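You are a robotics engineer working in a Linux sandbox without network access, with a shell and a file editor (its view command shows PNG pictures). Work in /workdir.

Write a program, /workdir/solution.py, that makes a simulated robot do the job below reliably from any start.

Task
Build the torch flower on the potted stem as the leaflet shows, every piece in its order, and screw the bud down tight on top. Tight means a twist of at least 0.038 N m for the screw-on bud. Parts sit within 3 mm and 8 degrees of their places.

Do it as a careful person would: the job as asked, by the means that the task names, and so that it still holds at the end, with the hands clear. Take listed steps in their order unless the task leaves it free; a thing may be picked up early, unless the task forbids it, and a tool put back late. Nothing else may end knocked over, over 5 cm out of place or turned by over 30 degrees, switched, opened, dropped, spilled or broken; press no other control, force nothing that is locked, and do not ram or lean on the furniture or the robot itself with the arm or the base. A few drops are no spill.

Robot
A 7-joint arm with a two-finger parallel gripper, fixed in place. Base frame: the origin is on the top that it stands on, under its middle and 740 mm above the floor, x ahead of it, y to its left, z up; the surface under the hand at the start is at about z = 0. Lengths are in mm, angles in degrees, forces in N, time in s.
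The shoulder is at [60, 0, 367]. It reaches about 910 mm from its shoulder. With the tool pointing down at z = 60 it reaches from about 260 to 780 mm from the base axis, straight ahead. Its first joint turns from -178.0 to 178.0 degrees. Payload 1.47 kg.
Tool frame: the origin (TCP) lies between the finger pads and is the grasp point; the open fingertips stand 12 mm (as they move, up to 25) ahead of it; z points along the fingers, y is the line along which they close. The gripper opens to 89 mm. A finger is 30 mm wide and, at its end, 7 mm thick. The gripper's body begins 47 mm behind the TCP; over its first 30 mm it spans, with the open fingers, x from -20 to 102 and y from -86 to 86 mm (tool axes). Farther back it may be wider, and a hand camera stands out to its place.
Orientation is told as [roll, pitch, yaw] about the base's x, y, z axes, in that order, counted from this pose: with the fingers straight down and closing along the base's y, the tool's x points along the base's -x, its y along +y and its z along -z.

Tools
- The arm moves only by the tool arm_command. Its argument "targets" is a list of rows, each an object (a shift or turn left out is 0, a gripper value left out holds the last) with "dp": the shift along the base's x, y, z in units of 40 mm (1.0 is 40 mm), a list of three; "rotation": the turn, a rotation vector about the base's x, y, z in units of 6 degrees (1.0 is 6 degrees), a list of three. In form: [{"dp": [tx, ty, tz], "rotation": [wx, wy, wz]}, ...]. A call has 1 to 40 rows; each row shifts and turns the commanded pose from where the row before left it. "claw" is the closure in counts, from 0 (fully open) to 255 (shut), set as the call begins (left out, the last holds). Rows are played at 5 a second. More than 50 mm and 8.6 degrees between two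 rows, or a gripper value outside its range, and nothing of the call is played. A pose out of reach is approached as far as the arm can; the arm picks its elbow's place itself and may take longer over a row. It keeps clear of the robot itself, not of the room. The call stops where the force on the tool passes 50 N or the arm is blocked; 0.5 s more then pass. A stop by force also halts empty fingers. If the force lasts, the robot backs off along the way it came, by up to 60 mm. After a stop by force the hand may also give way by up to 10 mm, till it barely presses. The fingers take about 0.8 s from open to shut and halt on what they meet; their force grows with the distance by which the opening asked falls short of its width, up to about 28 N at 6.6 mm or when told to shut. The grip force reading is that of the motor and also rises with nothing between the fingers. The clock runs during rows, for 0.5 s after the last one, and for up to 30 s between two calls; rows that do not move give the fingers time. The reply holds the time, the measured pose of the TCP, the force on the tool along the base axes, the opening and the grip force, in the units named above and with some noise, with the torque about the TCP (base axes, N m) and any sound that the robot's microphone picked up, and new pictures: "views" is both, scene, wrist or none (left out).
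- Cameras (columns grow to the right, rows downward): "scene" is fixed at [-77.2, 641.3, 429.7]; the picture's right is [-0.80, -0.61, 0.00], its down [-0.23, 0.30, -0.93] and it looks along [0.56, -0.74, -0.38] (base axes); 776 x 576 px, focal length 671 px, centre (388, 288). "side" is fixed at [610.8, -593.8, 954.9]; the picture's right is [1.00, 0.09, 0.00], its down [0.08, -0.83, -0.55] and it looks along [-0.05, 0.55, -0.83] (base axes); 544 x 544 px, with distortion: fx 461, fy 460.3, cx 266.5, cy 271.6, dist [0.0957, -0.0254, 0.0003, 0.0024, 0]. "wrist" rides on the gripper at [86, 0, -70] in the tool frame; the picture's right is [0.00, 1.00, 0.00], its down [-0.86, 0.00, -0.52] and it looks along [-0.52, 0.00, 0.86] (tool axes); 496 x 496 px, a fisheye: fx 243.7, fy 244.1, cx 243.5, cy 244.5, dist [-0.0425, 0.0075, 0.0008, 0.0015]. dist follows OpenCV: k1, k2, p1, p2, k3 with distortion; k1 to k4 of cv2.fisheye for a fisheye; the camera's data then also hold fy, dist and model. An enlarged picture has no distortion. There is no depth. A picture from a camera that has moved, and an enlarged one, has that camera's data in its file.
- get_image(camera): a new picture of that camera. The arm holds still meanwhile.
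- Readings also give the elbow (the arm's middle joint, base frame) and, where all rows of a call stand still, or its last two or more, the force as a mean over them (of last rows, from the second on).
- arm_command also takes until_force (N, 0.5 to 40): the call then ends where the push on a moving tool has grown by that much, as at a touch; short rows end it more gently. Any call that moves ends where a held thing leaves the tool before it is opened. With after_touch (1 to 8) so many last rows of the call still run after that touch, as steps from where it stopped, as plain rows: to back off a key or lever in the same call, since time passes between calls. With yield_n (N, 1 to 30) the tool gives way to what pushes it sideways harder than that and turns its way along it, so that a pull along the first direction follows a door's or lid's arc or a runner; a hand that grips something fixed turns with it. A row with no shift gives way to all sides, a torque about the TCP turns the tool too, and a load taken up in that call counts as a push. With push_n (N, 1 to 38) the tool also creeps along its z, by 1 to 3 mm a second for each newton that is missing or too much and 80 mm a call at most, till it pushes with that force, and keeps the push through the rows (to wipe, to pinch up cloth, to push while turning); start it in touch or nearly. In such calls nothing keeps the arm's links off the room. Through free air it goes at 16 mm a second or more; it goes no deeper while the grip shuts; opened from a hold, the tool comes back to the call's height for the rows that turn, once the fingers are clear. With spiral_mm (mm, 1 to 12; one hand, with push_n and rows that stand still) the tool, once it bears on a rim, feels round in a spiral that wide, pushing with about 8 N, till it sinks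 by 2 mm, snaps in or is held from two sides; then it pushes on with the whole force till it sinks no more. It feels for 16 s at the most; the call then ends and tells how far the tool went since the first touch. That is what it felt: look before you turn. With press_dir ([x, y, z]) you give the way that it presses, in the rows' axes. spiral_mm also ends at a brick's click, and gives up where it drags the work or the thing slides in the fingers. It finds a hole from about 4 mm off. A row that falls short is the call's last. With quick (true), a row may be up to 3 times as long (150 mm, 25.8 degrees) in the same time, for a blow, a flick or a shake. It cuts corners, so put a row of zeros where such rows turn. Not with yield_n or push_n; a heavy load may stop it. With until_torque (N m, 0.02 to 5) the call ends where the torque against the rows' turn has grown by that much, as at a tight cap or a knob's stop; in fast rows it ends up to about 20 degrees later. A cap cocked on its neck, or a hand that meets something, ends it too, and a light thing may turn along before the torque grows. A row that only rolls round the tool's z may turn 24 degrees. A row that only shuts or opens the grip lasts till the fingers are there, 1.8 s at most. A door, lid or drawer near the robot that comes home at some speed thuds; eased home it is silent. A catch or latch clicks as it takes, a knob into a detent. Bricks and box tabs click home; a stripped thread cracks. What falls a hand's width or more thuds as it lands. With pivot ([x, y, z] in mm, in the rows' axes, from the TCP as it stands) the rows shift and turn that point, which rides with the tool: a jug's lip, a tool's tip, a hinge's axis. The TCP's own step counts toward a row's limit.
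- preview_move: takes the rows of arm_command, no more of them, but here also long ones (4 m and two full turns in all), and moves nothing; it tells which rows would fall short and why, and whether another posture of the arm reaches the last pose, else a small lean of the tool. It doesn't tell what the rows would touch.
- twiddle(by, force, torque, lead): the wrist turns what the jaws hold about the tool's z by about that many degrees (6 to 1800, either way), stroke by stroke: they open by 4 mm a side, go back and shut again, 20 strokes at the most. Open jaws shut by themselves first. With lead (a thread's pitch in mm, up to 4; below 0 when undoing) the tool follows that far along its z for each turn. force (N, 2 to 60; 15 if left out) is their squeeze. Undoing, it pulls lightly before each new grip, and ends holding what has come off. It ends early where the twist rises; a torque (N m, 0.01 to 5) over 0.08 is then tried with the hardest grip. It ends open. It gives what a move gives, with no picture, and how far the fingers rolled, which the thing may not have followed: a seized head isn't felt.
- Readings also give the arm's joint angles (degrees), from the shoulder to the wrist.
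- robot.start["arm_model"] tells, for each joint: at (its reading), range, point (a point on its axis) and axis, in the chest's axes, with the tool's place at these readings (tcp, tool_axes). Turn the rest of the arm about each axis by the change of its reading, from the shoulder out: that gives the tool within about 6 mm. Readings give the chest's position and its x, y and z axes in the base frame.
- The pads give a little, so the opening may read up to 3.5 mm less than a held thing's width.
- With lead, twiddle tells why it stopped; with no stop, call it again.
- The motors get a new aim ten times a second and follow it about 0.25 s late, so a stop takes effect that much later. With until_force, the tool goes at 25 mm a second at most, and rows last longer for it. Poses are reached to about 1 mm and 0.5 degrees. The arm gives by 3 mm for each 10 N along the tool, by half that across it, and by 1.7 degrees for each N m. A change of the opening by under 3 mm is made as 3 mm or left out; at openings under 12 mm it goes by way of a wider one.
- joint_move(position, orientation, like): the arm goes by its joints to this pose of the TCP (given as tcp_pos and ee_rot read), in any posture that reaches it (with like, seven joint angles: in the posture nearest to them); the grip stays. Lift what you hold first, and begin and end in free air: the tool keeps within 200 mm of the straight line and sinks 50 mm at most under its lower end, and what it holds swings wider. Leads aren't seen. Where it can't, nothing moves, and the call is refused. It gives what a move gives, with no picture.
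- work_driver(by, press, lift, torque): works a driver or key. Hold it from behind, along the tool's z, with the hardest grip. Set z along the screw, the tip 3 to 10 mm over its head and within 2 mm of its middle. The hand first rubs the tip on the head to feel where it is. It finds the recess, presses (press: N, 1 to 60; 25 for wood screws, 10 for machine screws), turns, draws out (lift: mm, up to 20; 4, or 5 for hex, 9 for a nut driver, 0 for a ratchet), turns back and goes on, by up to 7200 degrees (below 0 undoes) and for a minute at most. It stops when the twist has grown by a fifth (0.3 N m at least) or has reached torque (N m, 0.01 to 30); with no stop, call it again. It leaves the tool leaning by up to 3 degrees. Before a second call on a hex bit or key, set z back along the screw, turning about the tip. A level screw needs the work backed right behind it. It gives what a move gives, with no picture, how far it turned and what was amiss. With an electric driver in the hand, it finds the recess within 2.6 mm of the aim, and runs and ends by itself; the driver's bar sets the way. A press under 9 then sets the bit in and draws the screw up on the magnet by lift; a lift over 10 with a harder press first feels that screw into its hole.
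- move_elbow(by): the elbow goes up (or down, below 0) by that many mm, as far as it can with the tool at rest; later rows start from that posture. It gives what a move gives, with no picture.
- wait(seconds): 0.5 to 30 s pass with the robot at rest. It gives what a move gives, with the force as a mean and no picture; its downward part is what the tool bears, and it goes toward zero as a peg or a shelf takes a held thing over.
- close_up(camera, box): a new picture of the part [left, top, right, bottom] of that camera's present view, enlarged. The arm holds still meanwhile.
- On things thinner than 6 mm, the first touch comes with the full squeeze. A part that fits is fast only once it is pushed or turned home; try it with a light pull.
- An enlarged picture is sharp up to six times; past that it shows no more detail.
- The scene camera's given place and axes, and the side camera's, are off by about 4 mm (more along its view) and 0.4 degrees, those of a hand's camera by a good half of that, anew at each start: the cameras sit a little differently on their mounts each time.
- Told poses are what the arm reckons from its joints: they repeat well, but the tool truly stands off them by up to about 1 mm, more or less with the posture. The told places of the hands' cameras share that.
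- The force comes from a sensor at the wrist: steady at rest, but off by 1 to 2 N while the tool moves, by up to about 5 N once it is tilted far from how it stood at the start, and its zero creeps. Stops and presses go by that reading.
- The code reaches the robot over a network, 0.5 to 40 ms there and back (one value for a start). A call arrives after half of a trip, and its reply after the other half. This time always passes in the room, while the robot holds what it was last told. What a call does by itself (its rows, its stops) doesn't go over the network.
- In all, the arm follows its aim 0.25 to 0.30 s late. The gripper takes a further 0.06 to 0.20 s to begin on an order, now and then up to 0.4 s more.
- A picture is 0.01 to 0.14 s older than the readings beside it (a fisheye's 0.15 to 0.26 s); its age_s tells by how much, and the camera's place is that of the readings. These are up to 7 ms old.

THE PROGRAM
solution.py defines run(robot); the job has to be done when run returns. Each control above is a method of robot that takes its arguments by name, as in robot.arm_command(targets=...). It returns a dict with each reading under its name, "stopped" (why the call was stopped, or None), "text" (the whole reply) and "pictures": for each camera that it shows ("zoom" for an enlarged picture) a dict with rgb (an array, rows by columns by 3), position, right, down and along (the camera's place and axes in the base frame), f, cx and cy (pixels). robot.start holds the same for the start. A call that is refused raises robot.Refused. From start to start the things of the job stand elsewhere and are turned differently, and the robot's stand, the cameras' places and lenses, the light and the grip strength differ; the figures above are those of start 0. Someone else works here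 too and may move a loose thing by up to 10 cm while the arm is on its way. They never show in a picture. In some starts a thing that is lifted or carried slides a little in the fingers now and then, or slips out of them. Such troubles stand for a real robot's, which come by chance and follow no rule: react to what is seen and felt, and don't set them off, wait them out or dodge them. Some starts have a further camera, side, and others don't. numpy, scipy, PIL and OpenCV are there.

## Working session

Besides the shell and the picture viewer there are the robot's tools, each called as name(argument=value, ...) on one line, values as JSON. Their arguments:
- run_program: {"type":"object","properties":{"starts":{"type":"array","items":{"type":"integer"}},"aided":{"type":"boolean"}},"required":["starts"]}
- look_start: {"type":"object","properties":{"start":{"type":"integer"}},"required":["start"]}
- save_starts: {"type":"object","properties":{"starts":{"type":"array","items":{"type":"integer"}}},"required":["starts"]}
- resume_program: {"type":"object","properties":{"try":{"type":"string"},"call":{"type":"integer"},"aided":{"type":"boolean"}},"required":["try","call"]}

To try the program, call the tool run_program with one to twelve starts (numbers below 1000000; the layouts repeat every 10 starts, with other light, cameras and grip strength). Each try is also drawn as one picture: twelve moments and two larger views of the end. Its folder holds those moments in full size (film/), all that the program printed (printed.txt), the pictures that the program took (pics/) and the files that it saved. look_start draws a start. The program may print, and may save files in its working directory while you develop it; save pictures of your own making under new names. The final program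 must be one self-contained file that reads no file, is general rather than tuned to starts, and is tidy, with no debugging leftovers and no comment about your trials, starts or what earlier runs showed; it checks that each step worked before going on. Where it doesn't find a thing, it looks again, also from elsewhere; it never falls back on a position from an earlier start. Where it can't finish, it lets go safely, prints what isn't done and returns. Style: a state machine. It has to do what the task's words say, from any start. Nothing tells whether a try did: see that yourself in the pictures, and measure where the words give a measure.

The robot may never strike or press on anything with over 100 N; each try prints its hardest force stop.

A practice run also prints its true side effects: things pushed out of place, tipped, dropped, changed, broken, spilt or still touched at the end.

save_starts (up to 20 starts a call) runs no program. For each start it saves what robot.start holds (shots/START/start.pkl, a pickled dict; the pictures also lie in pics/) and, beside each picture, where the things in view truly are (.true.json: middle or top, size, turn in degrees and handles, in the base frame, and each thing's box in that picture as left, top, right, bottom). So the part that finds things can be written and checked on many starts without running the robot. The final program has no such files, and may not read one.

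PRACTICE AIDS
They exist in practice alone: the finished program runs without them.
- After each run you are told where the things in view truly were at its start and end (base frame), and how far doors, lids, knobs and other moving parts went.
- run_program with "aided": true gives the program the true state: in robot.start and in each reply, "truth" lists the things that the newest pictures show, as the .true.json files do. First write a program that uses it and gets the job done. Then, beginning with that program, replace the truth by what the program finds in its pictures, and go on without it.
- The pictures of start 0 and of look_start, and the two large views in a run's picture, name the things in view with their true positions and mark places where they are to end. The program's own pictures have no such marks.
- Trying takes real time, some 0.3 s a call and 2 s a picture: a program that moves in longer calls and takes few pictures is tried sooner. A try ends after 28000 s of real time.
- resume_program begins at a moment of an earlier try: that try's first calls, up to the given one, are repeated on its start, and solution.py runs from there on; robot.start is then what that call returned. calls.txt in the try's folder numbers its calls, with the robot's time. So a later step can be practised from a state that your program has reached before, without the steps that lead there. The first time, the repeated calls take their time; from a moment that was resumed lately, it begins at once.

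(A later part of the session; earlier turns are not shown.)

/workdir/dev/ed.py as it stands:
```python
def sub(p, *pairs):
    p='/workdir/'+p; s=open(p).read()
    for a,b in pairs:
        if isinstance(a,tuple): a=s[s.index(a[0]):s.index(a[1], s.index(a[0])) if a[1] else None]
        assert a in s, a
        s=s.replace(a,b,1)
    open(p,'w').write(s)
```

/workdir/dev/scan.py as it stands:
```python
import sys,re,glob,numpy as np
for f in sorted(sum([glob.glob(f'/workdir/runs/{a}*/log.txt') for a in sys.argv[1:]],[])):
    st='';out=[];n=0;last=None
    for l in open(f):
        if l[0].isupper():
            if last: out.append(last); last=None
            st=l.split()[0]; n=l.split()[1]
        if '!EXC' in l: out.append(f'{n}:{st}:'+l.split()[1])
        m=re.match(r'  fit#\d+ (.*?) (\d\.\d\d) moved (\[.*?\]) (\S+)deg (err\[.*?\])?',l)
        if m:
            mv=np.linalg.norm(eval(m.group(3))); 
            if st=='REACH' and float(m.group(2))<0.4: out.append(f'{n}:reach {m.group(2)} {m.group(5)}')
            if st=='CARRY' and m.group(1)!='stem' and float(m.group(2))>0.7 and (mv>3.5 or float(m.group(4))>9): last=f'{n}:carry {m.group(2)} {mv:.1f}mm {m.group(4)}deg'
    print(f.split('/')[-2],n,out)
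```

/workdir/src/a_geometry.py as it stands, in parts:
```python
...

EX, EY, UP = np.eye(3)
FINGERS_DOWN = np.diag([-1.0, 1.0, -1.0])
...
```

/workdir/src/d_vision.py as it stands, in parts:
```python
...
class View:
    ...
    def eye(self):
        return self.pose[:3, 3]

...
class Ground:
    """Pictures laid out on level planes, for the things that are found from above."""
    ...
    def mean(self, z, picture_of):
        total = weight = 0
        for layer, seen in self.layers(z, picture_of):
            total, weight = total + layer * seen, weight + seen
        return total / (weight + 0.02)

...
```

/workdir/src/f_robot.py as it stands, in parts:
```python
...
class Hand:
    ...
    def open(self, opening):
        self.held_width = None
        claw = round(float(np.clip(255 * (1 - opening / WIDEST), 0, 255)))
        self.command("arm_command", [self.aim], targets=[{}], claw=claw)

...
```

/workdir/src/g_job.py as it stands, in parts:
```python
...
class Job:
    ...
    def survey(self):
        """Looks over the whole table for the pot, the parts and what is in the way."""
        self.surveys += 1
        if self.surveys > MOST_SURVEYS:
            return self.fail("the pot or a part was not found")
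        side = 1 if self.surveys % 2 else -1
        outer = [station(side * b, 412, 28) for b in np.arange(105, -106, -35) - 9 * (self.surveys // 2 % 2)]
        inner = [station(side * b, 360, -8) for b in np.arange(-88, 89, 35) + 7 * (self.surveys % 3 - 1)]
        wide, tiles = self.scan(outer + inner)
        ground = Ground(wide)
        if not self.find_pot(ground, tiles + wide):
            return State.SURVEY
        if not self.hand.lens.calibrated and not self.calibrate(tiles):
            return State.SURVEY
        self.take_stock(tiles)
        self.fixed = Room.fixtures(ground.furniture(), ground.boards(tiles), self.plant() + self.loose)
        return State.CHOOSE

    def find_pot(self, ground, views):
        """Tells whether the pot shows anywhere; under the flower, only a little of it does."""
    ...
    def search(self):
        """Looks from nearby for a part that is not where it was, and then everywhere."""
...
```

```bash
cd /workdir && sed -n 290,562p src/d_vision.py
```

```text
def blobs(view, colour, others=()):
    """Patches of a colour on the wood: (middle, radius, area, log chroma of their pixels)."""
    room = view.unhidden() * (1 - view.covered_by(others))
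    colour_share = view.colour(colour) * room
    if colour == "beige":
        colour_share = cv2.blur(colour_share, (7, 7))
    mask = (colour_share > 0.5).astype(np.uint8)
    count, labels, stats, _ = cv2.connectedComponentsWithStats(cv2.dilate(mask, disc(2)))
    found = []
    for label in range(1, count):
        x, y, width, height, area = stats[label]
        if area < 30:
            continue
        window = np.s_[max(y - 8, 0):y + height + 8, max(x - 8, 0):x + width + 8]
        own = (labels[window] == label).astype(np.uint8)
        ring = (cv2.dilate(own, disc(6)) - cv2.dilate(own, disc(2))) * room[window]
        if np.sum(ring * view.colour("wood")[window]) <= 0.4 * ring.sum():
            continue
        rows, columns = np.nonzero(own & mask[window])
        points = view.on_level(np.c_[columns + window[1].start, rows + window[0].start], 22)
        middle = (points.min(0) + points.max(0)) / 2
        area = len(points) * view.pixel_size(middle) ** 2
        radius = norm(points - middle).max()
        faint = area < 300 or np.sum(ring * colour_share[window]) > 0.17 * ring.sum()
        if 40 < area < 30000 and not (colour == "beige" and faint):
            found.append((middle, radius, area, view.chroma(blurred(view.rgb[window]))[rows, columns]))
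    return found


def worth_enlarging(view, known, around):
    """Balls (middle, radius) that hold the patches which may be parts or the pot."""
    sizes = {"green": (0, 200), "yellow": (0, 70), "pink": (0, 250), "beige": (11, 45), "pot": (35, 90)}
    patches = [middle for colour, (least, most) in sizes.items()
               for middle, radius, _, _ in blobs(view, colour, known if colour != "pot" else ())
               if least < radius < most and norm((middle - view.eye)[:2]) < 520
               and (around is None or norm((middle - around)[:2]) < 220)]
    patches, tiles = np.reshape(patches, (-1, 3)), []
    while len(patches) and len(tiles) < 9:
        together = norm(patches[:, None] - patches) < 100
        group = together[(together.sum(1) - norm(patches - view.eye) / 1000).argmax()]
        middle = (patches[group].min(0) + patches[group].max(0)) / 2
        tiles.append((middle, norm(patches[group] - middle).max() + 70))
        patches = patches[~group]
    return tiles


def orientations(kind):
    """Turns that cover every way in which a part may lie."""
    count = np.arange(300)
    lean, towards = np.degrees(np.arccos(1 - count / 149.6)), count * 137.508
    keep = lean < (95 if kind.two_way else 181)
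    tips = turn(np.c_[np.cos(np.radians(towards)), np.sin(np.radians(towards)), 0 * lean], lean)
    yaws = np.arange(0, 360 / kind.folds - 1, 12 if kind.folds < 3 else 15) if kind.folds else [0]
    return (tips[keep, None] @ turn(UP, yaws)).reshape(-1, 4, 4) @ pose(-kind.middle)


def guesses(kind, views, middle, radius, others):
    """The poses around a place whose silhouettes best cover the part's colour in all views."""
    side, cell = 32, kind.cell
    across = np.arange(-radius, radius, max(cell, 2.0))
    places = lattice(middle[0] + across, middle[1] + across, np.arange(5, 48, max(cell, 2.0)))
    half = int((1.42 * radius + 30) / cell) + side // 2 + 2
    frames, votes = [], 0
    for view in views:
        away = unit(middle - view.eye)
        frame = pose(view.eye, squared_up([view.pose[:3, 0] - away * (away @ view.pose[:3, 0]),
                                           np.cross(away, view.pose[:3, 0]), away]))
        depth = norm(middle - view.eye)
        steps = (np.arange(4 * half) + 0.5 - 2 * half) * cell / 2
        pixels = view.project(carry(frame, lattice(steps, steps, [depth]))).reshape(4 * half, -1, 2)
        valid = view.unhidden() * (1 - view.covered_by(others))
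        evidence = cv2.resize(sample((2 * view.colour(kind.colour) - 1) * valid, pixels),
                              (2 * half, 2 * half), interpolation=cv2.INTER_AREA)
        local = carry(inverse(frame), places)
        spots = np.round(local[:, :2] / local[:, 2:] * depth / cell).astype(int) + half
        spots = np.clip(spots, side // 2, 2 * half - side // 2 - 1)
        votes = votes + cv2.dilate(evidence, disc(2))[spots[:, 0], spots[:, 1]]
        frames.append((frame, depth, evidence, spots))
    likely = np.flatnonzero(votes > max(0.75 * np.max(votes), 0.9))
    if not len(likely):
        return []
    turns = orientations(kind)
    likely = likely[::1 + len(likely) * len(turns) // 12_000_000]
    points = np.float32(kind.points[::1 + len(kind.points) // 900])
    scores = 0
    for frame, depth, evidence, spots in frames:
        local = carry(np.float32(inverse(frame) @ pose(middle) @ turns), points)
        cells = np.clip(local[..., :2] / local[..., 2:] * float(depth / cell) + side / 2, 0, side - 1)
        shapes = np.zeros((len(turns), side, side), np.float32)
        shapes[(np.arange(len(turns))[:, None], *cells.astype(np.int8).transpose(2, 0, 1))] = 1
        shapes = shapes.reshape(-1, side)
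        grown = cv2.dilate(shapes, np.ones((3, 3)))
        shapes = (shapes + cv2.erode(grown, np.ones((3, 3)))) / 2
        corners, which = np.unique(spots[likely] - side // 2, axis=0, return_inverse=True)
        windows = np.lib.stride_tricks.sliding_window_view(evidence, (side, side))
        windows = windows[corners[:, 0], corners[:, 1]].reshape(len(corners), -1)
        score = shapes.reshape(len(turns), -1) @ (windows + 0.25 * np.abs(windows)).T
        score -= 0.6 * (grown - shapes).reshape(len(turns), -1) @ np.maximum(windows, 0).T
        scores = scores + score[:, which.ravel()]
    lowest = np.float32((turns[:, 2, :3] @ points.T).min(1) + turns[:, 2, 3])[:, None] + np.float32(places[likely, 2])
    scores[(lowest < -5 - cell) | (lowest > BOARD_TOP + 10 + cell)] = -np.inf
    poses = pose(places[likely[scores.argmax(1)]]) @ turns
    scores, chosen = scores.max(1), []
    order = np.argsort(-scores)[:np.isfinite(scores).sum()]
    standing = order[tilt(turns[order]) < 1]
    for candidates, most in ((standing, 2), (order[scores[order] > max(0, 0.7 * scores.max())][:300], 7)):
        for i in candidates:
            if len(chosen) < most and all(misfit(kind, poses[i], other)[1] > 22 for other in chosen):
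                chosen.append(poses[i])
    return chosen


def spins(kind):
    """The turns about the bore that leave a part looking the same."""
    count = kind.folds or 36
    return turn(UP, np.arange(count) * 360 / count)


def flips(kind):
    over = pose(kind.middle) @ turn(EY, 180) @ pose(-kind.middle)
    return np.array([np.eye(4), over][:1 + kind.two_way])


def misfit(kind, p, q):
    """How far (mm, degrees) two poses of a part are from looking the same."""
    moves = inverse(p) @ q @ (spins(kind)[:, None] @ flips(kind)).reshape(-1, 4, 4)
    angles = angle_between(moves, np.eye(4)) if kind.folds else tilt(moves)
    return norm(carry(moves[0], kind.middle[None])[0] - kind.middle), angles.min()


def stands_out(thing, views, others):
    """Tells whether the colour of a part ends at its outline, as it would not on a cloth."""
    beyond = total = 0
    for view in views:
        mask = view.silhouette(thing.kind.mesh, thing.pose)[0]
        ring = cv2.dilate(mask, disc(3 + 3 / view.pixel_size(thing.middle))) - cv2.dilate(mask, disc(1))
        ring = ring * view.unhidden() * (1 - view.covered_by(others))
        beyond, total = beyond + np.sum(ring * view.colour(thing.kind.colour)), total + ring.sum()
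    return beyond < 0.35 * total


def closest(views, point):
    """The views that show a point, the sharpest first."""
    return sorted((view for view in views if view.shows(point)), key=lambda view: view.pixel_size(point))


def find_part(kind, views, others, around=None, enough=0.6):
    """The best fit of a part among the coloured patches that other things don't explain."""
    patches = [(norm(patch[0] - view.eye), view, *patch) for view in views
               for patch in blobs(view, kind.colour, others)]
    tried, best = [], None
    for _, view, middle, radius, area, chroma in sorted(patches, key=lambda patch: patch[0]):
        own_area = area * np.mean(norm(chroma - kind.tint) < 0.25 + 0.15 * norm(kind.tint))
        if own_area < 0.1 * kind.extent ** 2 or not 0.4 * kind.extent < radius < 220:
            continue
        if around is not None and norm(middle[:2] - around[:2]) > 160 + radius:
            continue
        if any(norm(middle - place) < 0.5 * size + 12 for place, size in tried):
            continue
        spaced = []
        for candidate in [view] + closest(views, middle):
            if all(norm(candidate.eye - taken.eye) > 25 for taken in spaced):
                spaced.append(candidate)
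        if len(spaced) < 2:
            continue
        tried.append((middle, radius))
        roam = max(radius - 0.6 * kind.extent, 0) + 22
        for guess in guesses(kind, spaced[:3], middle, roam, others):
            stands = tilt(guess) < 1
            fit = Fit(kind, guess, spaced[:4], 1.5 + 0.8 * kind.cell,
                      (0.5, 0.5, 15, 10, 10, 10) if stands else (15, 15, 15, 10, 10, 10), others)
            resting = -5 < fit.points[:, 2].min() < BOARD_TOP + 14
            merit = fit.match + 0.05 * (tilt(fit.pose) < 3)
            if resting and merit > enough and stands_out(fit, spaced[:4], others):
                best, enough = fit, merit
            if enough > 0.95:
                return best
    return best


class Ground:
    """Pictures laid out on level planes, for the things that are found from above."""

    CELL, START, COUNT = 4.0, -1000.0, 520

    def __init__(self, views):
        self.views = views
        self.steps = self.START + self.CELL * np.arange(self.COUNT)

    def layers(self, z, picture_of):
        """For each view, one of its maps laid on the level z, and how well it sees each cell."""
        points = lattice(self.steps, self.steps, [z]).reshape(self.COUNT, self.COUNT, 3)
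        for view in self.views:
            pixels = view.project(points)
            seen = sample(view.unhidden(), pixels) * (view.eye[2] / norm(points - view.eye)) ** 3
            yield sample(picture_of(view), pixels), seen.astype(np.float32)

    def mean(self, z, picture_of):
        total = weight = 0
        for layer, seen in self.layers(z, picture_of):
            total, weight = total + layer * seen, weight + seen
        return total / (weight + 0.02)

    def place(self, scores):
        return self.steps[list(np.unravel_index(scores.argmax(), scores.shape))]

    def pots(self):
        """The likeliest places of the pot: a disc of its colours with wood around it."""
        radii = np.hypot(*np.mgrid[-18:19, -18:19]) * self.CELL
        inside, outside = (radii < POT_RADIUS) & (radii > 20), (radii > 56) & (radii < 72)
        kernel = inside / inside.sum() - 2 * outside / outside.sum()
        scores = cv2.filter2D(self.mean(SOIL, lambda view: view.colour("pot")), -1, kernel)
        for _ in range(4):
            best = np.unravel_index(scores.argmax(), scores.shape)
            yield pose((*self.place(scores), 0))
            cv2.circle(scores, best[::-1], 12, -1, -1)

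    def boards(self, close_views):
        """The boards, as (pose, half sizes): rectangles of wood that is lighter than around it."""
        def shade(view):
            wood = cv2.erode(view.colour("wood"), disc(1))
            return np.dstack([np.log(smooth(view)[..., 1] + 4), wood])

        slopes, weight = 0, 0.05
        for layer, seen in self.layers(BOARD_TOP, shade):
            seen = cv2.erode(seen * layer[..., 1], disc(1))
            slope = np.dstack(np.gradient(layer[..., 0]))
            slope *= (0.15 / np.maximum(norm(slope), 0.15) * seen)[..., None]
            slopes, weight = slopes + slope, weight + seen
        slopes = (slopes / weight[..., None]).astype(np.float32)
        found = []
        for _ in BOARD_SIZES:
            options = [self.rectangle(slopes, yaw) for yaw in np.arange(0, 90, 3.0)]
            yaw = max(options, key=lambda option: option[0])[3]
            options = [self.rectangle(slopes, yaw + more) for more in np.arange(-2, 2.1, 0.5)]
            score, where, halves, _ = max(options, key=lambda option: option[0])
            if score > 0.02:
                views = closest(close_views + self.views, where[:3, 3])[:8]
                fit = Fit(board_top(halves), where, views, 5, (0.01, 0.01, 1.5, 4, 4, 0.01))
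                found.append((fit.pose, halves))
                local = carry(inverse(where), lattice(self.steps, self.steps, [0]))[:, :2]
                slopes[(np.abs(local) < halves + 10).all(1).reshape(slopes.shape[:2])] = 0
        return found

    def rectangle(self, slopes, yaw):
        frame, size = turn(UP, yaw), (self.COUNT, self.COUNT)
        cells = (carry(frame, lattice(self.steps, self.steps, [0]))[:, 1::-1] - self.START) / self.CELL
        turned = sample(slopes, cells.reshape(size + (2,))) @ frame[:2, :2].astype(np.float32)
        options = []
        for sides in (*BOARD_SIZES, *(sides[::-1] for sides in BOARD_SIZES)):
            nx, ny = (round(side / self.CELL) for side in sides)
            along_y, along_x = cv2.blur(turned[..., 0], (ny, 1)), cv2.blur(turned[..., 1], (1, nx))
            edges = [np.roll(along_y, nx // 2, 0), -np.roll(along_y, nx // 2 - nx, 0),
                     np.roll(along_x, ny // 2, 1), -np.roll(along_x, ny // 2 - ny, 1)]
            scores = (sum(np.sqrt(np.maximum(edge, 0)) for edge in edges) / 4) ** 2
            middle = self.place(scores) + np.array([nx % 2, ny % 2]) * self.CELL / 2
            options.append((scores.max(), frame @ pose((*middle, 0)), np.array(sides) / 2, yaw))
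        return max(options, key=lambda option: option[0])

    def furniture(self):
        """Heights of what is neither wood nor a part: cloths are low, the rest counts as wall."""
        def seen_as(*colours):
            best = 0
            for layer, seen in self.layers(0, lambda view: sum(map(view.colour, colours))):
                best = np.maximum(best, cv2.blur(layer, (3, 3)) * (seen > 0.08))
            return (best > 0.6).astype(np.uint8)

        taken = cv2.morphologyEx(1 - seen_as("wood"), cv2.MORPH_OPEN, disc(9))
        cloth = cv2.morphologyEx(seen_as("yellow", "blue"), cv2.MORPH_OPEN, disc(5))
        return np.where(cv2.dilate(cloth, disc(4)), CLOTH * cv2.dilate(taken, disc(4)), WALL * taken)
```

```bash
cd /workdir && cat > dev/moved.py <<'E'
# things whose true place jumps between two sightings while not being handled
import pickle,glob,sys,numpy as np
for d in sorted(sum([glob.glob(f'/workdir/runs/{a}*/log.pkl') for a in sys.argv[1:]],[])):
    D=pickle.load(open(d,'rb')); last={}; out=[]
    for i,v in enumerate(D['views']):
        T=v['truth'] or []
        for u in T:
            n=u['name']
            if n in('leaf pair','stem sleeve'): continue
            if n in last:
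                p=last[n]; s=np.hypot(*(np.array(u['centre'][:2])-p['centre'][:2]))
                if s>12 and abs(u['centre'][2]-p['centre'][2])<25 and (u['centre'][2]<40 or 'pot' in n): out.append(f"v{i} {v['state']} {n} {s:.0f}mm dz{u['centre'][2]-p['centre'][2]:.0f} yaw{(u['yaw']-p['yaw']+180)%360-180:.0f} tilt{p['tilt']}>{u['tilt']}")
            last[n]=u
    print(d.split('/')[-2],out)
E
python dev/moved.py 02 03 2>&1 | grep -v '\[\]' | cut -c1-330; python dev/scan.py 033
```

```text
027_start40 ['v1 search screw-on bud 259mm dz0 yaw-42 tilt88>88']
029_start65 ['v136 search calyx 191mm dz-18 yaw106 tilt0>0', 'v217 search small whorl 24mm dz1 yaw24 tilt0>1']
030_start60 ['v168 search screw-on bud 294mm dz0 yaw-46 tilt88>88']
031_start76 ['v234 search screw-on bud 197mm dz0 yaw-17 tilt88>88']
031_start78 ['v156 search medium petal cup 36mm dz0 yaw-47 tilt0>0']
033_start86 ['v173 search screw-on bud 206mm dz0 yaw-16 tilt88>88']
033_start87 ['v176 reach medium petal cup 58mm dz0 yaw0 tilt0>0']
033_start86 [('ribbon ['4:carry 0.93 0.3mm 9.2deg', '5:carry 0.85 2.3mm 14.5deg']
033_start87 [('ribbon ['4:carry 0.72 4.8mm 15.4deg', '5:reach 0.36 err[-2.2, 1.0, -0.3]', '6:carry 0.77 2.1mm 28.5deg', '11:reach 0.22 err[-56.6, 15.0, -0.0]']
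033_start89 [('ribbon ['1:carry 0.85 5.3mm 32.1deg', '3:carry 0.91 0.8mm 10.5deg']
```

```bash
cd /workdir && awk 'length>100{print FILENAME":"FNR": "length}' src/*.py | wc -l; awk 'length>110{print FILENAME":"FNR": "length}' src/*.py; python -m pyflakes --version 2>&1 | head -1; python - <<'E'
import ast,re,glob,collections
s=''.join(open(f).read() for f in sorted(glob.glob('src/*.py')))
c=collections.Counter(re.findall(r'[A-Za-z_]\w*',s))
t=ast.parse(s)
names={n.name for n in ast.walk(t) if isinstance(n,(ast.FunctionDef,ast.ClassDef))}|{n.id for n in ast.walk(t) if isinstance(n,ast.Name) and isinstance(n.ctx,ast.Store)}|{n.attr for n in ast.walk(t) if isinstance(n,ast.Attribute) and isinstance(n.ctx,ast.Store)}
print([n for n in names if c[n]==1])
E
cat dev/mk.sh; cat dev/res.py
```

```text
61
src/d_vision.py:391: 118
src/e_plan.py:146: 112
src/e_plan.py:329: 116
src/f_robot.py:209: 111
src/g_job.py:413: 111
python3.13: No module named pyflakes
['adjust', 'recover', 'finish', 'regrip', 'give_up', 'search', 'EX', 'choose', 'survey', 'inspect', 'tighten', 'release']
#!/bin/bash
cat /workdir/src/[a-z]_*.py "$@" > /workdir/solution.py
# usage: res.py run state nstack [occurrence] [stop_at] [extra files...]  -> builds solution.py that resumes there
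import sys,glob,pickle,base64,os
d=sorted(glob.glob(f'/workdir/runs/{sys.argv[1]}*'))[-1]
S=[s for s in pickle.load(open(d+'/snaps.pkl','rb')) if s[1]==sys.argv[2] and s[2]==int(sys.argv[3])]
s=S[int(sys.argv[4]) if len(sys.argv)>4 else 0]
open('/workdir/dev/_res.py','w').write(f"RESUME = ({s[0]}, {s[1]!r}, {base64.b64encode(s[3])!r})\nSTOP_AT = {sys.argv[5] if len(sys.argv)>5 else 99}\n")
os.system('bash /workdir/dev/mk.sh /workdir/dev/dbg.py /workdir/dev/_res.py '+' '.join(sys.argv[6:]))
print('try',os.path.basename(d),'call',s[0],len(S),'occurrences',len(s[3]))
```

```bash
cd /workdir && python - <<'E'
exec(open('dev/ed.py').read())
sub('src/a_geometry.py',("EX, EY, UP = np.eye(3)","EY, UP = np.eye(3)[1:]"))
sub('src/g_job.py',("""        ground = Ground(wide)
        if not self.find_pot(ground, tiles + wide):""","""        ground = Ground(wide)
        if not wide or not self.find_pot(ground, tiles + wide):"""))
E
echo 'EX=np.eye(3)[0]' >> dev/lib.py; bash dev/mk.sh dev/dbg.py
```

```text
(no output)
```

run_program(starts=[80,81,82,83], aided=true)

```text
start 80: the program ran to its end; ended at 1135 s after 791 calls; force stops 0; side effects: none; picture: runs/034_start80/film.png
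truly, at the start (base frame, mm): weighted stem pot middle [515.0, -67.0, 118.0], turned -132.0 degrees; moss disc middle [239.0, 92.0, 23.0], turned -37.0 degrees; ribbon bow middle [278.0, 160.0, 24.0], turned -37.0 degrees; leaf pair middle [425.0, 272.0, 17.0], turned -98.0 degrees; stem sleeve middle [413.0, 87.0, 26.0], turned -160.0 degrees; leaf pair middle [358.0, 188.0, 27.0], turned -40.0 degrees; stem sleeve middle [266.0, 298.0, 8.0], turned 90.0 degrees; calyx middle [334.0, 300.0, 24.0], turned 139.0 degrees; large whorl middle [815.0, -237.0, 26.0], turned -46.0 degrees; medium whorl middle [722.0, -132.0, 26.0], turned -46.0 degrees; small whorl middle [726.0, -336.0, 29.0], turned -46.0 degrees; wide petal cup middle [667.0, -239.0, 35.0], turned -46.0 degrees; medium petal cup middle [576.0, -237.0, 35.0], turned -46.0 degrees; narrow petal cup middle [551.0, -329.0, 17.0], turned -73.0 degrees; screw-on bud middle [451.0, 24.0, 12.0], turned -36.0 degrees; greenery board middle [347.0, 136.0, 13.0], turned -37.0 degrees
truly, at the end (base frame, mm): weighted stem pot middle [520.0, -64.0, 118.0], turned -167.0 degrees; moss disc middle [520.0, -64.0, 46.0], turned -43.0 degrees; ribbon bow middle [520.0, -62.0, 57.0], turned 12.0 degrees; leaf pair middle [520.0, -65.0, 71.0], turned -168.0 degrees; stem sleeve middle [520.0, -64.0, 85.0], turned 8.0 degrees; leaf pair middle [520.0, -64.0, 101.0], turned 102.0 degrees; stem sleeve middle [520.0, -64.0, 114.0], turned 110.0 degrees; calyx middle [522.0, -67.0, 128.0], turned -61.0 degrees; large whorl middle [518.0, -65.0, 142.0], turned -166.0 degrees; medium whorl middle [522.0, -66.0, 157.0], turned -37.0 degrees; small whorl middle [520.0, -65.0, 176.0], turned 126.0 degrees; wide petal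 cup middle [520.0, -64.0, 196.0], turned -27.0 degrees; medium petal cup middle [520.0, -64.0, 212.0], turned -66.0 degrees; narrow petal cup middle [520.0, -65.0, 227.0], turned -110.0 degrees; screw-on bud middle [520.0, -64.0, 254.0], turned 32.0 degrees; greenery board middle [347.0, 136.0, 13.0], turned -37.0 degrees
0:survey choose reach pick carry thread release inspect; 5:choose reach pick search choose reach pick carry thread release inspect; 7:choose reach pick search choose reach pick carry thread release inspect; 13:choose reach pick set_down search choose reach pick carry thread release inspect screw regrip stroke regrip stroke regrip stroke regrip stroke regrip stroke regrip stroke regrip stroke regrip stroke regrip stroke regrip stroke regrip tighten regrip tighten regrip tighten regrip tighten inspect finish

start 81: the program ran to its end; ended at 1201 s after 852 calls; force stops 0; side effects: none; picture: runs/034_start81/film.png
truly, at the start (base frame, mm): weighted stem pot middle [445.0, -64.0, 118.0], turned -27.0 degrees; moss disc middle [165.0, 133.0, 23.0], turned -45.0 degrees; ribbon bow middle [304.0, 283.0, 24.0], turned -95.0 degrees; leaf pair middle [245.0, -24.0, 11.0], turned -36.0 degrees; stem sleeve middle [382.0, 78.0, 6.0], turned -135.0 degrees; leaf pair middle [277.0, 218.0, 26.0], turned -45.0 degrees; stem sleeve middle [439.0, 195.0, 26.0], turned -95.0 degrees; calyx middle [272.0, 124.0, 24.0], turned -45.0 degrees; large whorl middle [809.0, -218.0, 26.0], turned -45.0 degrees; medium whorl middle [713.0, -115.0, 26.0], turned -45.0 degrees; small whorl middle [721.0, -318.0, 29.0], turned -45.0 degrees; wide petal cup middle [645.0, -262.0, 35.0], turned -154.0 degrees; medium petal cup middle [569.0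, -223.0, 35.0], turned -45.0 degrees; narrow petal cup middle [593.0, -372.0, 17.0], turned -119.0 degrees; screw-on bud middle [467.0, 142.0, 14.0], turned -22.0 degrees; greenery board middle [278.0, 161.0, 13.0], turned -45.0 degrees
truly, at the end (base frame, mm): weighted stem pot middle [449.0, -63.0, 118.0], turned -35.0 degrees; moss disc middle [449.0, -64.0, 46.0], turned -68.0 degrees; ribbon bow middle [446.0, -63.0, 57.0], turned 89.0 degrees; leaf pair middle [449.0, -63.0, 101.0], turned 0.0 degrees; stem sleeve middle [449.0, -63.0, 114.0], turned 49.0 degrees; leaf pair middle [449.0, -63.0, 71.0], turned 89.0 degrees; stem sleeve middle [449.0, -64.0, 85.0], turned -150.0 degrees; calyx middle [447.0, -65.0, 128.0], turned -128.0 degrees; large whorl middle [447.0, -65.0, 142.0], turned -139.0 degrees; medium whorl middle [447.0, -64.0, 157.0], turned -161.0 degrees; small whorl middle [449.0, -63.0, 176.0], turned 25.0 degrees; wide petal cup middle [449.0, -63.0, 196.0], turned 51.0 degrees; medium petal cup middle [449.0, -63.0, 212.0], turned 132.0 degrees; narrow petal cup middle [450.0, -62.0, 227.0], turned 41.0 degrees; screw-on bud middle [449.0, -63.0, 254.0], turned -85.0 degrees; greenery board middle [278.0, 161.0, 13.0], turned -45.0 degrees
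0:survey choose reach pick carry thread release inspect; 3:choose reach pick carry thread release inspect adjust release inspect; 7:choose reach pick search choose reach pick carry thread release inspect; 9:choose reach pick carry BLOCKED recover set_down search choose reach pick search choose reach pick search choose reach pick carry thread release inspect adjust release inspect; 13:choose reach pick carry thread release inspect screw regrip stroke regrip stroke regrip stroke regrip stroke regrip stroke regrip stroke regrip stroke regrip stroke regrip stroke regrip stroke regrip tighten regrip tighten regrip tighten inspect finish

start 82: the program ran to its end; ended at 1132 s after 813 calls; force stops 0; side effects: none; picture: runs/034_start82/film.png
truly, at the start (base frame, mm): weighted stem pot middle [390.0, 282.0, 118.0], turned 106.0 degrees; moss disc middle [16.0, 234.0, 23.0], turned 3.0 degrees; ribbon bow middle [2.0, 311.0, 24.0], turned 3.0 degrees; leaf pair middle [47.0, 492.0, 11.0], turned 29.0 degrees; stem sleeve middle [139.0, 348.0, 26.0], turned -101.0 degrees; leaf pair middle [29.0, 375.0, 26.0], turned 3.0 degrees; stem sleeve middle [259.0, 481.0, 8.0], turned 97.0 degrees; calyx middle [95.0, 308.0, 24.0], turned 3.0 degrees; large whorl middle [726.0, 418.0, 26.0], turned 0.0 degrees; medium whorl middle [586.0, 423.0, 26.0], turned 0.0 degrees; small whorl middle [753.0, 257.0, 29.0], turned -88.0 degrees; wide petal cup middle [595.0, 317.0, 35.0], turned 81.0 degrees; medium petal cup middle [634.0, 235.0, 35.0], turned 144.0 degrees; narrow petal cup middle [597.0, 157.0, 17.0], turned -124.0 degrees; screw-on bud middle [215.0, 365.0, 12.0], turned 45.0 degrees; whorl board middle [655.0, 335.0, 13.0], turned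 0.0 degrees
truly, at the end (base frame, mm): weighted stem pot middle [391.0, 286.0, 118.0], turned 97.0 degrees; moss disc middle [391.0, 286.0, 46.0], turned -42.0 degrees; ribbon bow middle [389.0, 287.0, 57.0], turned 71.0 degrees; leaf pair middle [391.0, 286.0, 101.0], turned -17.0 degrees; stem sleeve middle [391.0, 286.0, 114.0], turned 92.0 degrees; leaf pair middle [391.0, 285.0, 71.0], turned 71.0 degrees; stem sleeve middle [391.0, 285.0, 85.0], turned -102.0 degrees; calyx middle [389.0, 287.0, 128.0], turned 142.0 degrees; large whorl middle [388.0, 287.0, 142.0], turned 151.0 degrees; medium whorl middle [392.0, 288.0, 157.0], turned 73.0 degrees; small whorl middle [391.0, 286.0, 176.0], turned -54.0 degrees; wide petal cup middle [391.0, 286.0, 196.0], turned 33.0 degrees; medium petal cup middle [391.0, 286.0, 212.0], turned -6.0 degrees; narrow petal cup middle [391.0, 287.0, 227.0], turned 96.0 degrees; screw-on bud middle [391.0, 286.0, 254.0], turned 47.0 degrees; greenery board middle [71.0, 337.0, 13.0], turned 3.0 degrees
0:survey choose reach pick carry thread release inspect; 5:choose reach pick carry thread release inspect adjust release inspect; 8:choose reach pick carry SLIPPED search choose reach pick carry thread release inspect; 9:choose reach pick carry thread release inspect adjust release inspect; 12:choose reach pick carry thread release inspect adjust release inspect; 13:choose reach pick carry thread release inspect screw regrip stroke regrip stroke regrip stroke regrip stroke regrip stroke regrip stroke regrip stroke regrip stroke regrip stroke regrip stroke regrip tighten regrip tighten regrip tighten inspect finish

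start 83: the program ran to its end; ended at 1066 s after 769 calls; force stops 0; side effects: none; picture: runs/034_start83/film.png
truly, at the start (base frame, mm): weighted stem pot middle [276.0, -383.0, 118.0], turned -162.0 degrees; moss disc middle [226.0, -90.0, 23.0], turned -78.0 degrees; ribbon bow middle [259.0, -240.0, 24.0], turned 154.0 degrees; leaf pair middle [452.0, 20.0, 25.0], turned 51.0 degrees; stem sleeve middle [484.0, -233.0, 8.0], turned 33.0 degrees; leaf pair middle [414.0, -122.0, 26.0], turned 50.0 degrees; stem sleeve middle [347.0, -248.0, 26.0], turned 31.0 degrees; calyx middle [311.0, -157.0, 24.0], turned -78.0 degrees; large whorl middle [418.0, -726.0, 26.0], turned -90.0 degrees; medium whorl middle [423.0, -585.0, 26.0], turned -90.0 degrees; small whorl middle [263.0, -758.0, 29.0], turned -81.0 degrees; wide petal cup middle [320.0, -576.0, 35.0], turned 56.0 degrees; medium petal cup middle [241.0, -582.0, 35.0], turned -87.0 degrees; narrow petal cup middle [129.0, -694.0, 17.0], turned -135.0 degrees; screw-on bud middle [309.0, 23.0, 12.0], turned 123.0 degrees
truly, at the end (base frame, mm): weighted stem pot middle [278.0, -384.0, 118.0], turned -168.0 degrees; moss disc middle [278.0, -385.0, 46.0], turned 133.0 degrees; ribbon bow middle [275.0, -386.0, 57.0], turned 114.0 degrees; leaf pair middle [277.0, -385.0, 71.0], turned -67.0 degrees; stem sleeve middle [278.0, -384.0, 114.0], turned 1.0 degrees; leaf pair middle [278.0, -384.0, 101.0], turned -156.0 degrees; stem sleeve middle [277.0, -385.0, 85.0], turned -120.0 degrees; calyx middle [279.0, -386.0, 128.0], turned -33.0 degrees; large whorl middle [280.0, -382.0, 142.0], turned 40.0 degrees; medium whorl middle [280.0, -386.0, 157.0], turned -38.0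 degrees; small whorl middle [278.0, -384.0, 176.0], turned 50.0 degrees; wide petal cup middle [278.0, -385.0, 196.0], turned -105.0 degrees; medium petal cup middle [277.0, -385.0, 212.0], turned -141.0 degrees; narrow petal cup middle [278.0, -384.0, 227.0], turned 65.0 degrees; screw-on bud middle [278.0, -384.0, 254.0], turned 109.0 degrees; greenery board middle [336.0, -129.0, 13.0], turned -78.0 degrees
0:survey choose reach pick carry thread release inspect; 12:choose reach pick carry thread release inspect adjust release inspect; 13:choose reach pick carry thread release inspect screw regrip stroke regrip stroke regrip stroke regrip stroke regrip stroke regrip stroke regrip stroke regrip stroke regrip stroke regrip stroke regrip tighten regrip tighten regrip tighten inspect finish
```

```bash
cd /workdir && cat > dev/chk.py <<'E'
# chk.py "bow leaves71 leaves101 calyx large medium small wide mcup narrow" ...   deviation of true yaws from the leaflet
import sys
T=[(0,180),(90,180),(0,72),(28,360/7),(2.5,360/7),(54.5,60),(21.5,60),(46,60),(24.5,72)]
for a in sys.argv[1:]:
    v=list(map(float,a.split())); 
    d=min(([round((y-v[0]-f-t+p/2)%p-p/2) for y,(t,p) in zip(v[1:],T)] for f in (0,180)),key=lambda d:max(map(abs,d)))
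    print(d,'worst',max(map(abs,d)))
E
python dev/chk.py "12 -168 102 -61 -166 -37 126 -27 -66 -110" "89 89 0 -128 -139 -161 25 51 132 41" "71 71 -17 142 151 73 -54 33 -6 96" "114 -67 -156 -33 40 -38 50 -105 -141 65"; cat dev/lg.py; python dev/lg.py 034_start80 '^CHOOSE 5' '^SEARCH 5' | cut -c1-220;  python dev/lg.py 034_start80 '^CHOOSE 7' '^SEARCH 7' | cut -c1-220; python dev/lg.py 034_start81 '^CHOOSE 7' '^SEARCH 7' | cut -c1-220
```

```text
[0, 0, -1, 0, 0, 0, 0, -4, -2] worst 4
[0, 1, -1, 1, 5, 2, 0, -3, 0] worst 5
[0, 2, -1, 1, 0, 0, 0, -3, 0] worst 3
[-1, 0, -3, 1, 0, 2, 0, -1, -2] worst 3
import sys,re,glob
f=sorted(glob.glob(f'/workdir/runs/{sys.argv[1]}*'))[-1]+'/log.txt'
a=sys.argv[2] if len(sys.argv)>2 else '.'; b=sys.argv[3] if len(sys.argv)>3 else 'ZZZ'; calls=len(sys.argv)>4
on=False; out=[]; cur=''
for l in open(f):
    l=l.rstrip()
    if on and re.search(b,l): break
    if re.search(a,l): on=True
    if not on: continue
    l=re.sub(r' joints allow a turn.*| mean force: \[[^]]*\]|\'targets\': |\'position\': |, \'like\': \[[^]]*\]|\'| real \d+s|; the commanded pose.*','',l)
    l=l.replace('the force on the tool changed by as much as was asked','force').replace('until_force: ','uf').replace('stopped in ','').replace(', ',',')
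    if l.startswith('   c'):
        if not calls and ' ! ' not in l: continue
        if not (calls and sys.argv[4]=='j'): l=re.sub(r' \[-?\d+(,-?\d+){6}\]','',l)
    m=re.match(r'  fit#\d+ (.*?) (\d\.\d\d) ',l)
    if m and out:
        p=re.match(r'  fit#\d+ (.*?) (\d\.\d\d) ',out[-1])
        if p and p.group(1)==m.group(1):
            if float(m.group(2))>float(p.group(2)): out[-1]=l
            continue
    out.append(l[:190])
s=''
for l in out:
    if re.match(r'[A-Z_]+ \d',l):
        s+=('\n'+l if l.startswith('CHOOSE') else ' |'+l.split()[0])
    else: s+='\n'+l
print(s)

CHOOSE 5 stem sleeve
  plan cost 4.5 lean 38 wtilt 38 contact 9.7 drop 0 brush 0.0 width 13.7 pick [262.1,303.2,31.8] |REACH
  fit#183 stem sleeve 0.93 moved [0.3,-0.6,-0.1] 0.7deg err[-1.4,0.6,-0.1] tilt 0.6/0 |PICK

CHOOSE 7 large whorl
  plan cost 7.1 lean 38 wtilt 38 contact 5.8 drop 0 brush 0.8 width 16 pick [810.8,-234.1,51.8] |REACH
  fit#193 large whorl 0.99 moved [-0.8,1.4,-0.2] 0.3deg err[-3.0,4.4,-1.4] tilt 0.3/0 yawerr 0.4 |PICK
   c359 509s arm_c {15,uf4.0} [809.6,-233.3,55.1] F [-0.4,-0.1,0.9] T -0.02 w 25.0 ! row 15: force

CHOOSE 7 large whorl
  plan cost 7.2 lean 38 wtilt 38 contact 5.8 drop 0 brush 0.8 width 16 pick [805.0,-216.1,51.8] |REACH
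  fit#276 large whorl 0.96 moved [-2.5,-0.1,-1.4] 0.8deg err[-4.5,2.0,-2.6] tilt 0.9/0 yawerr 0.5 |PICK
   c370 490s arm_c {15,uf4.0} [799.5,-216.5,54.2] F [0.1,0.1,0.5] T -0.05 w 24.8 ! row 13: force
```

```bash
cd /workdir && python dev/lg.py 034_start80 '^PICK 5' '^SEARCH 5' c | cut -c1-220;  python dev/lg.py 034_start80 '^CHOOSE 7' '^CARRY 7' c | grep -v -E "joint|claw: 255.* w 0" | cut -c1-200 | tail -32; python dev/lg.py 034_start81 '^CHOOSE 9' '^CHOOSE 10' | cut -c1-220
```

```text
 |PICK
   c274 372s arm_c {1} [249.5,325.7,67.1] F [-0.4,-0.2,0.3] T 0.05 w 23.0
   c275 376s arm_c {15,uf4.0} [263.4,301.7,30.7] F [-0.3,-0.5,0.4] T 0.04 w 23.0
   c276 377s arm_c {1,claw: 255} [263.5,301.7,30.7] F [-0.5,-0.5,0.4] T 0.06 w 0.0
   c277 378s arm_c {1,claw: 190} [263.5,301.7,30.6] F [-0.4,-0.4,0.4] T 0.04 w 22.6
   c278 380s arm_c {4} [249.4,325.9,66.1] F [-0.3,-0.2,0.3] T 0.03 w 22.6

CHOOSE 7 large whorl
  plan cost 7.1 lean 38 wtilt 38 contact 5.8 drop 0 brush 0.8 width 16 pick [810.8,-234.1,51.8] |REACH
   c353 499s arm_c {1,claw: 183} [497.7,-8.9,289.9] F [0.0,-0.2,0.4] T 0.0 w 25.0
   c356 504s arm_c {8} [783.6,-237.8,87.6] F [-0.2,-0.1,0.5] T 0.0 w 25.0
  fit#193 large whorl 0.99 moved [-0.8,1.4,-0.2] 0.3deg err[-3.0,4.4,-1.4] tilt 0.3/0 yawerr 0.4 |PICK
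   c358 505s arm_c {1} [782.9,-235.5,87.6] F [-0.5,-0.2,0.5] T 0.0 w 25.0
   c359 509s arm_c {15,uf4.0} [809.6,-233.3,55.1] F [-0.4,-0.1,0.9] T -0.02 w 25.0 ! row 15: force
   c360 509s arm_c {1,claw: 183} [809.2,-232.9,55.1] F [0.5,-0.4,2.2] T -0.03 w 25.0
   c361 511s arm_c {4} [780.3,-235.5,89.1] F [-0.4,0.3,0.6] T -0.06 w 25.0 |SEARCH
   c363 514s arm_c {6} [781.5,-235.7,290.5] F [-0.4,0.1,0.6] T -0.04 w 0.0
   c365 517s arm_c {3} [495.6,-286.0,290.1] F [-0.5,-0.2,0.2] T 0.03 w 0.0
   c369 520s arm_c {3} [557.4,-155.2,290.3] F [-0.3,-0.1,0.3] T 0.01 w 0.0
   c373 522s arm_c {3} [580.9,-11.8,290.2] F [-0.4,0.1,0.3] T -0.02 w 0.0
  found large whorl 1.00 [811.8,-232.7,25.6] err[-3.2,3.3,-0.4] tilt 0.1/0 yawerr 0.7 0.5s
CHOOSE 7 large whorl
  plan cost 9.5 lean 46 wtilt 46 contact 5.4 drop 0 brush 0.9 width 16 pick [807.1,-228.8,52.4] |REACH
   c377 525s arm_c {1,claw: 183} [580.9,-11.8,290.3] F [-0.4,0.2,0.1] T -0.02 w 25.0
   c380 530s arm_c {8} [782.6,-208.7,83.8] F [-0.5,0.0,0.4] T 0.0 w 25.0
  fit#195 large whorl 0.99 moved [-0.7,-0.7,-0.4] 0.3deg err[-3.9,2.6,-0.7] tilt 0.4/0 yawerr 0.7 |PICK
   c382 531s arm_c {1} [782.0,-209.6,83.9] F [-0.5,-0.2,0.2] T 0.04 w 25.0
   c383 535s arm_c {15,uf4.0} [807.0,-229.3,53.8] F [-2.0,0.8,3.7] T 0.04 w 25.0
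   c384 536s arm_c {1,claw: 255} [807.4,-229.8,53.1] F [-0.7,-0.5,2.8] T 0.06 w 15.6
   c385 538s arm_c {5,uf12} [807.0,-229.3,67.1] F [-0.5,-0.4,0.2] T 0.05 w 15.6

CHOOSE 9 small whorl
  plan cost 9.0 lean 10 wtilt 10 contact 3.8 drop 0 brush 0.7 width 16 pick [726.9,-316.6,54.0] |REACH
  fit#286 small whorl 0.98 moved [-0.8,-0.6,-0.1] 0.3deg err[-0.8,-0.8,-1.1] tilt 0.2/0 yawerr 0.6 |PICK |CARRY
  !EXC Blocked() |RECOVER |SET_DOWN
   c463 641s arm_c {11,uf4.0} [734.6,-319.9,60.2] F [-0.7,-0.1,0.6] T -0.03 w 14.8 ! row 10: force |SEARCH
  found small whorl 1.00 [732.3,-323.0,31.3] err[-0.7,-1.0,-1.7] tilt 29.3/29  0.4s
CHOOSE 9 small whorl
  plan cost 10.3 lean 46 wtilt 24 contact 3.7 drop 0 brush 1.0 width 16 pick [739.5,-321.9,56.5] |REACH
  fit#290 small whorl 0.96 moved [-2.2,0.4,-1.0] 0.7deg err[-2.9,-0.6,-2.7] tilt 29.7/29 |PICK
   c482 667s arm_c {15,uf4.0} [738.4,-319.9,59.6] F [0.9,-1.3,1.2] T -0.02 w 24.8 ! row 15: force |SEARCH
  found small whorl 0.99 [732.0,-323.6,31.5] err[-1.0,-0.6,-1.5] tilt 29.3/29  0.5s
CHOOSE 9 small whorl
  plan cost 13.8 lean -45 wtilt 23 contact 3.7 drop 0 brush 1.0 width 16 pick [735.9,-330.1,56.6] |REACH
  fit#294 small whorl 0.95 moved [-2.4,0.6,-0.5] 0.6deg err[-3.4,-0.1,-1.9] tilt 29.8/29 |PICK
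   c504 694s arm_c {15,uf4.0} [733.1,-330.3,60.4] F [-0.3,0.0,0.7] T -0.07 w 24.8 ! row 15: force |SEARCH
  found small whorl 0.99 [731.8,-323.2,31.9] err[-1.2,-0.2,-1.1] tilt 29.3/29  0.6s
CHOOSE 9 small whorl
  plan cost 15.5 lean 46 wtilt 24 contact 3.7 drop 0 brush 1.0 width 16 pick [735.5,-329.5,57.1] |REACH
  fit#298 small whorl 0.97 moved [-0.4,0.2,0.2] 0.8deg err[-1.5,-0.0,-1.0] tilt 28.8/29 |PICK |CARRY
  fit#299 small whorl 0.94 moved [0.0,-1.5,0.1] 2.7deg err[-1.1,-0.5,-1.0] tilt 0.3/0 yawerr 0.9
  fit#300 stem 0.82 moved [0.2,0.2,-0.1] 0.0deg err[-0.2,0.1] |THREAD |RELEASE |INSPECT
  fit#301 small whorl 0.93 moved [-0.4,0.4,-1.2] 3.2deg err[-0.5,-0.5,-1.2] tilt 0.1/0 yawerr 0.5 |ADJUST
  fit#303 small whorl 0.91 moved [0.1,-0.0,-0.3] 0.5deg err[-0.8,-0.2,-0.5] tilt 1.3/1 yawerr 0.2
  plan cost 8.4 lean 10 wtilt 10 contact 3.8 drop 0 brush 0.7 width 16 pick [444.2,-58.0,202.0] |RELEASE |INSPECT
  fit#304 small whorl 0.93 moved [-0.0,0.8,-1.3] 0.7deg err[-1.2,-0.1,-1.2] tilt 0.1/0 yawerr 1.0
```

```bash
cd /workdir && cat > dev/zerr.py <<'E'
import sys,re,glob,collections,numpy as np
E=collections.defaultdict(lambda:collections.defaultdict(list))
for f in sorted(sum([glob.glob(f'/workdir/runs/{a}*/log.txt') for a in sys.argv[1:]],[])):
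    st=''
    for l in open(f):
        if l[0].isupper(): st=l.split()[0]
        m=re.match(r'  found (.*?) (\d\.\d\d) \[.*?\] err(\[.*?\])',l)
        if m: E[m.group(1)]['found'].append(eval(m.group(3))[2])
        m=re.match(r'  fit#\d+ (.*?) (\d\.\d\d) moved (\[.*?\]) \S+ err(\[.*?\])',l)
        if m and st=='REACH' and float(m.group(2))>.5: k=m.group(1); E[k]['reach'].append(eval(m.group(4))[2]); E[k]['moved'].append(eval(m.group(3))[2])
        m=re.search(r'pick (\[.*?\])',l)
        if m: pz=eval(m.group(1))[2]
        if st=='PICK' and "'until_force': 4.0" in l: E[k]['stop'].append(' ! ' in l); E[k]['short'].append(eval(re.search(r'\} (\[.*?\])',l).group(1))[2]-pz)
for k in E: print(k.ljust(17),*(f'{s} {np.mean(v):.1f}±{np.std(v):.1f}' for s,v in E[k].items() if v),len(E[k]['reach']))
E
python dev/zerr.py 029 03; grep -B3 -A3 "EXC Blocked" runs/034_start81/log.txt | cut -c1-330
```

```text
leaf pair         found -0.2±0.4 reach -0.2±0.4 moved -0.0±0.1 stop 0.0±0.0 short -0.5±0.5 31
large whorl       found -0.5±0.7 reach -0.7±0.9 moved -0.2±0.6 stop 0.6±0.5 short 1.9±0.8 16
medium whorl      found -0.4±0.7 reach -0.5±0.8 moved -0.1±0.7 stop 0.0±0.0 short -0.1±0.9 16
small whorl       found -0.7±0.6 reach -0.9±0.9 moved -0.2±0.7 stop 0.3±0.4 short 0.7±1.1 18
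wide petal cup    found -1.1±0.4 reach -1.4±0.5 moved -0.3±0.5 stop 0.0±0.0 short -0.7±0.8 14
ribbon bow        found 0.4±0.9 reach 0.3±0.8 moved -0.1±0.3 stop 0.0±0.0 short -0.4±0.7 15
medium petal cup  found -0.6±0.3 reach -0.9±0.4 moved -0.3±0.4 stop 0.0±0.0 short -0.5±0.7 15
screw-on bud      found -0.3±0.5 reach -0.5±0.4 moved 0.1±0.2 stop 0.0±0.0 short -12.5±46.9 22
moss disc         found -1.2±0.7 reach -0.7±0.5 moved 0.2±0.5 stop 0.0±0.0 short -0.2±0.8 16
narrow petal cup  found 1.3±1.1 reach 0.7±0.8 moved -0.5±0.5 stop 0.0±0.0 short -1.0±0.5 13
calyx             found -0.3±0.4 reach -0.3±0.2 moved 0.1±0.3 stop 0.2±0.4 short -0.3±0.6 15
stem sleeve       found -0.4±0.6 reach -0.3±0.6 moved -0.1±0.1 stop 0.0±0.0 short -0.5±0.4 29
   c457 616s arm_c {'targets': 5, 'until_force': 12} [727.0, -316.9, 66.9] F [-0.6, 0.2, 0.1] T -0.05 w 15.6 [-28, 73, 2, 46, 5, 54, -46]
CARRY 9 small whorl real 394s
   c458 618s arm_c {'targets': 7} [724.7, -316.0, 285.6] F [-0.8, -0.1, 0.2] T -0.04 w 15.6 [-28, 66, 3, 24, 4, 83, -43] out of reach, approached as far as the arm can: row 7 (row 7: the arm is stretched; short by 12.0 mm and 0.0 degrees)
  !EXC Blocked()
RECOVER 9 small whorl real 396s
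   c459 620s arm_c {'targets': 6} [736.7, -320.8, 202.9] F [-0.3, -0.2, 0.3] T -0.04 w 15.6 [-28, 69, 4, 32, 4, 72, -44]
SET_DOWN 9 small whorl real 397s
```

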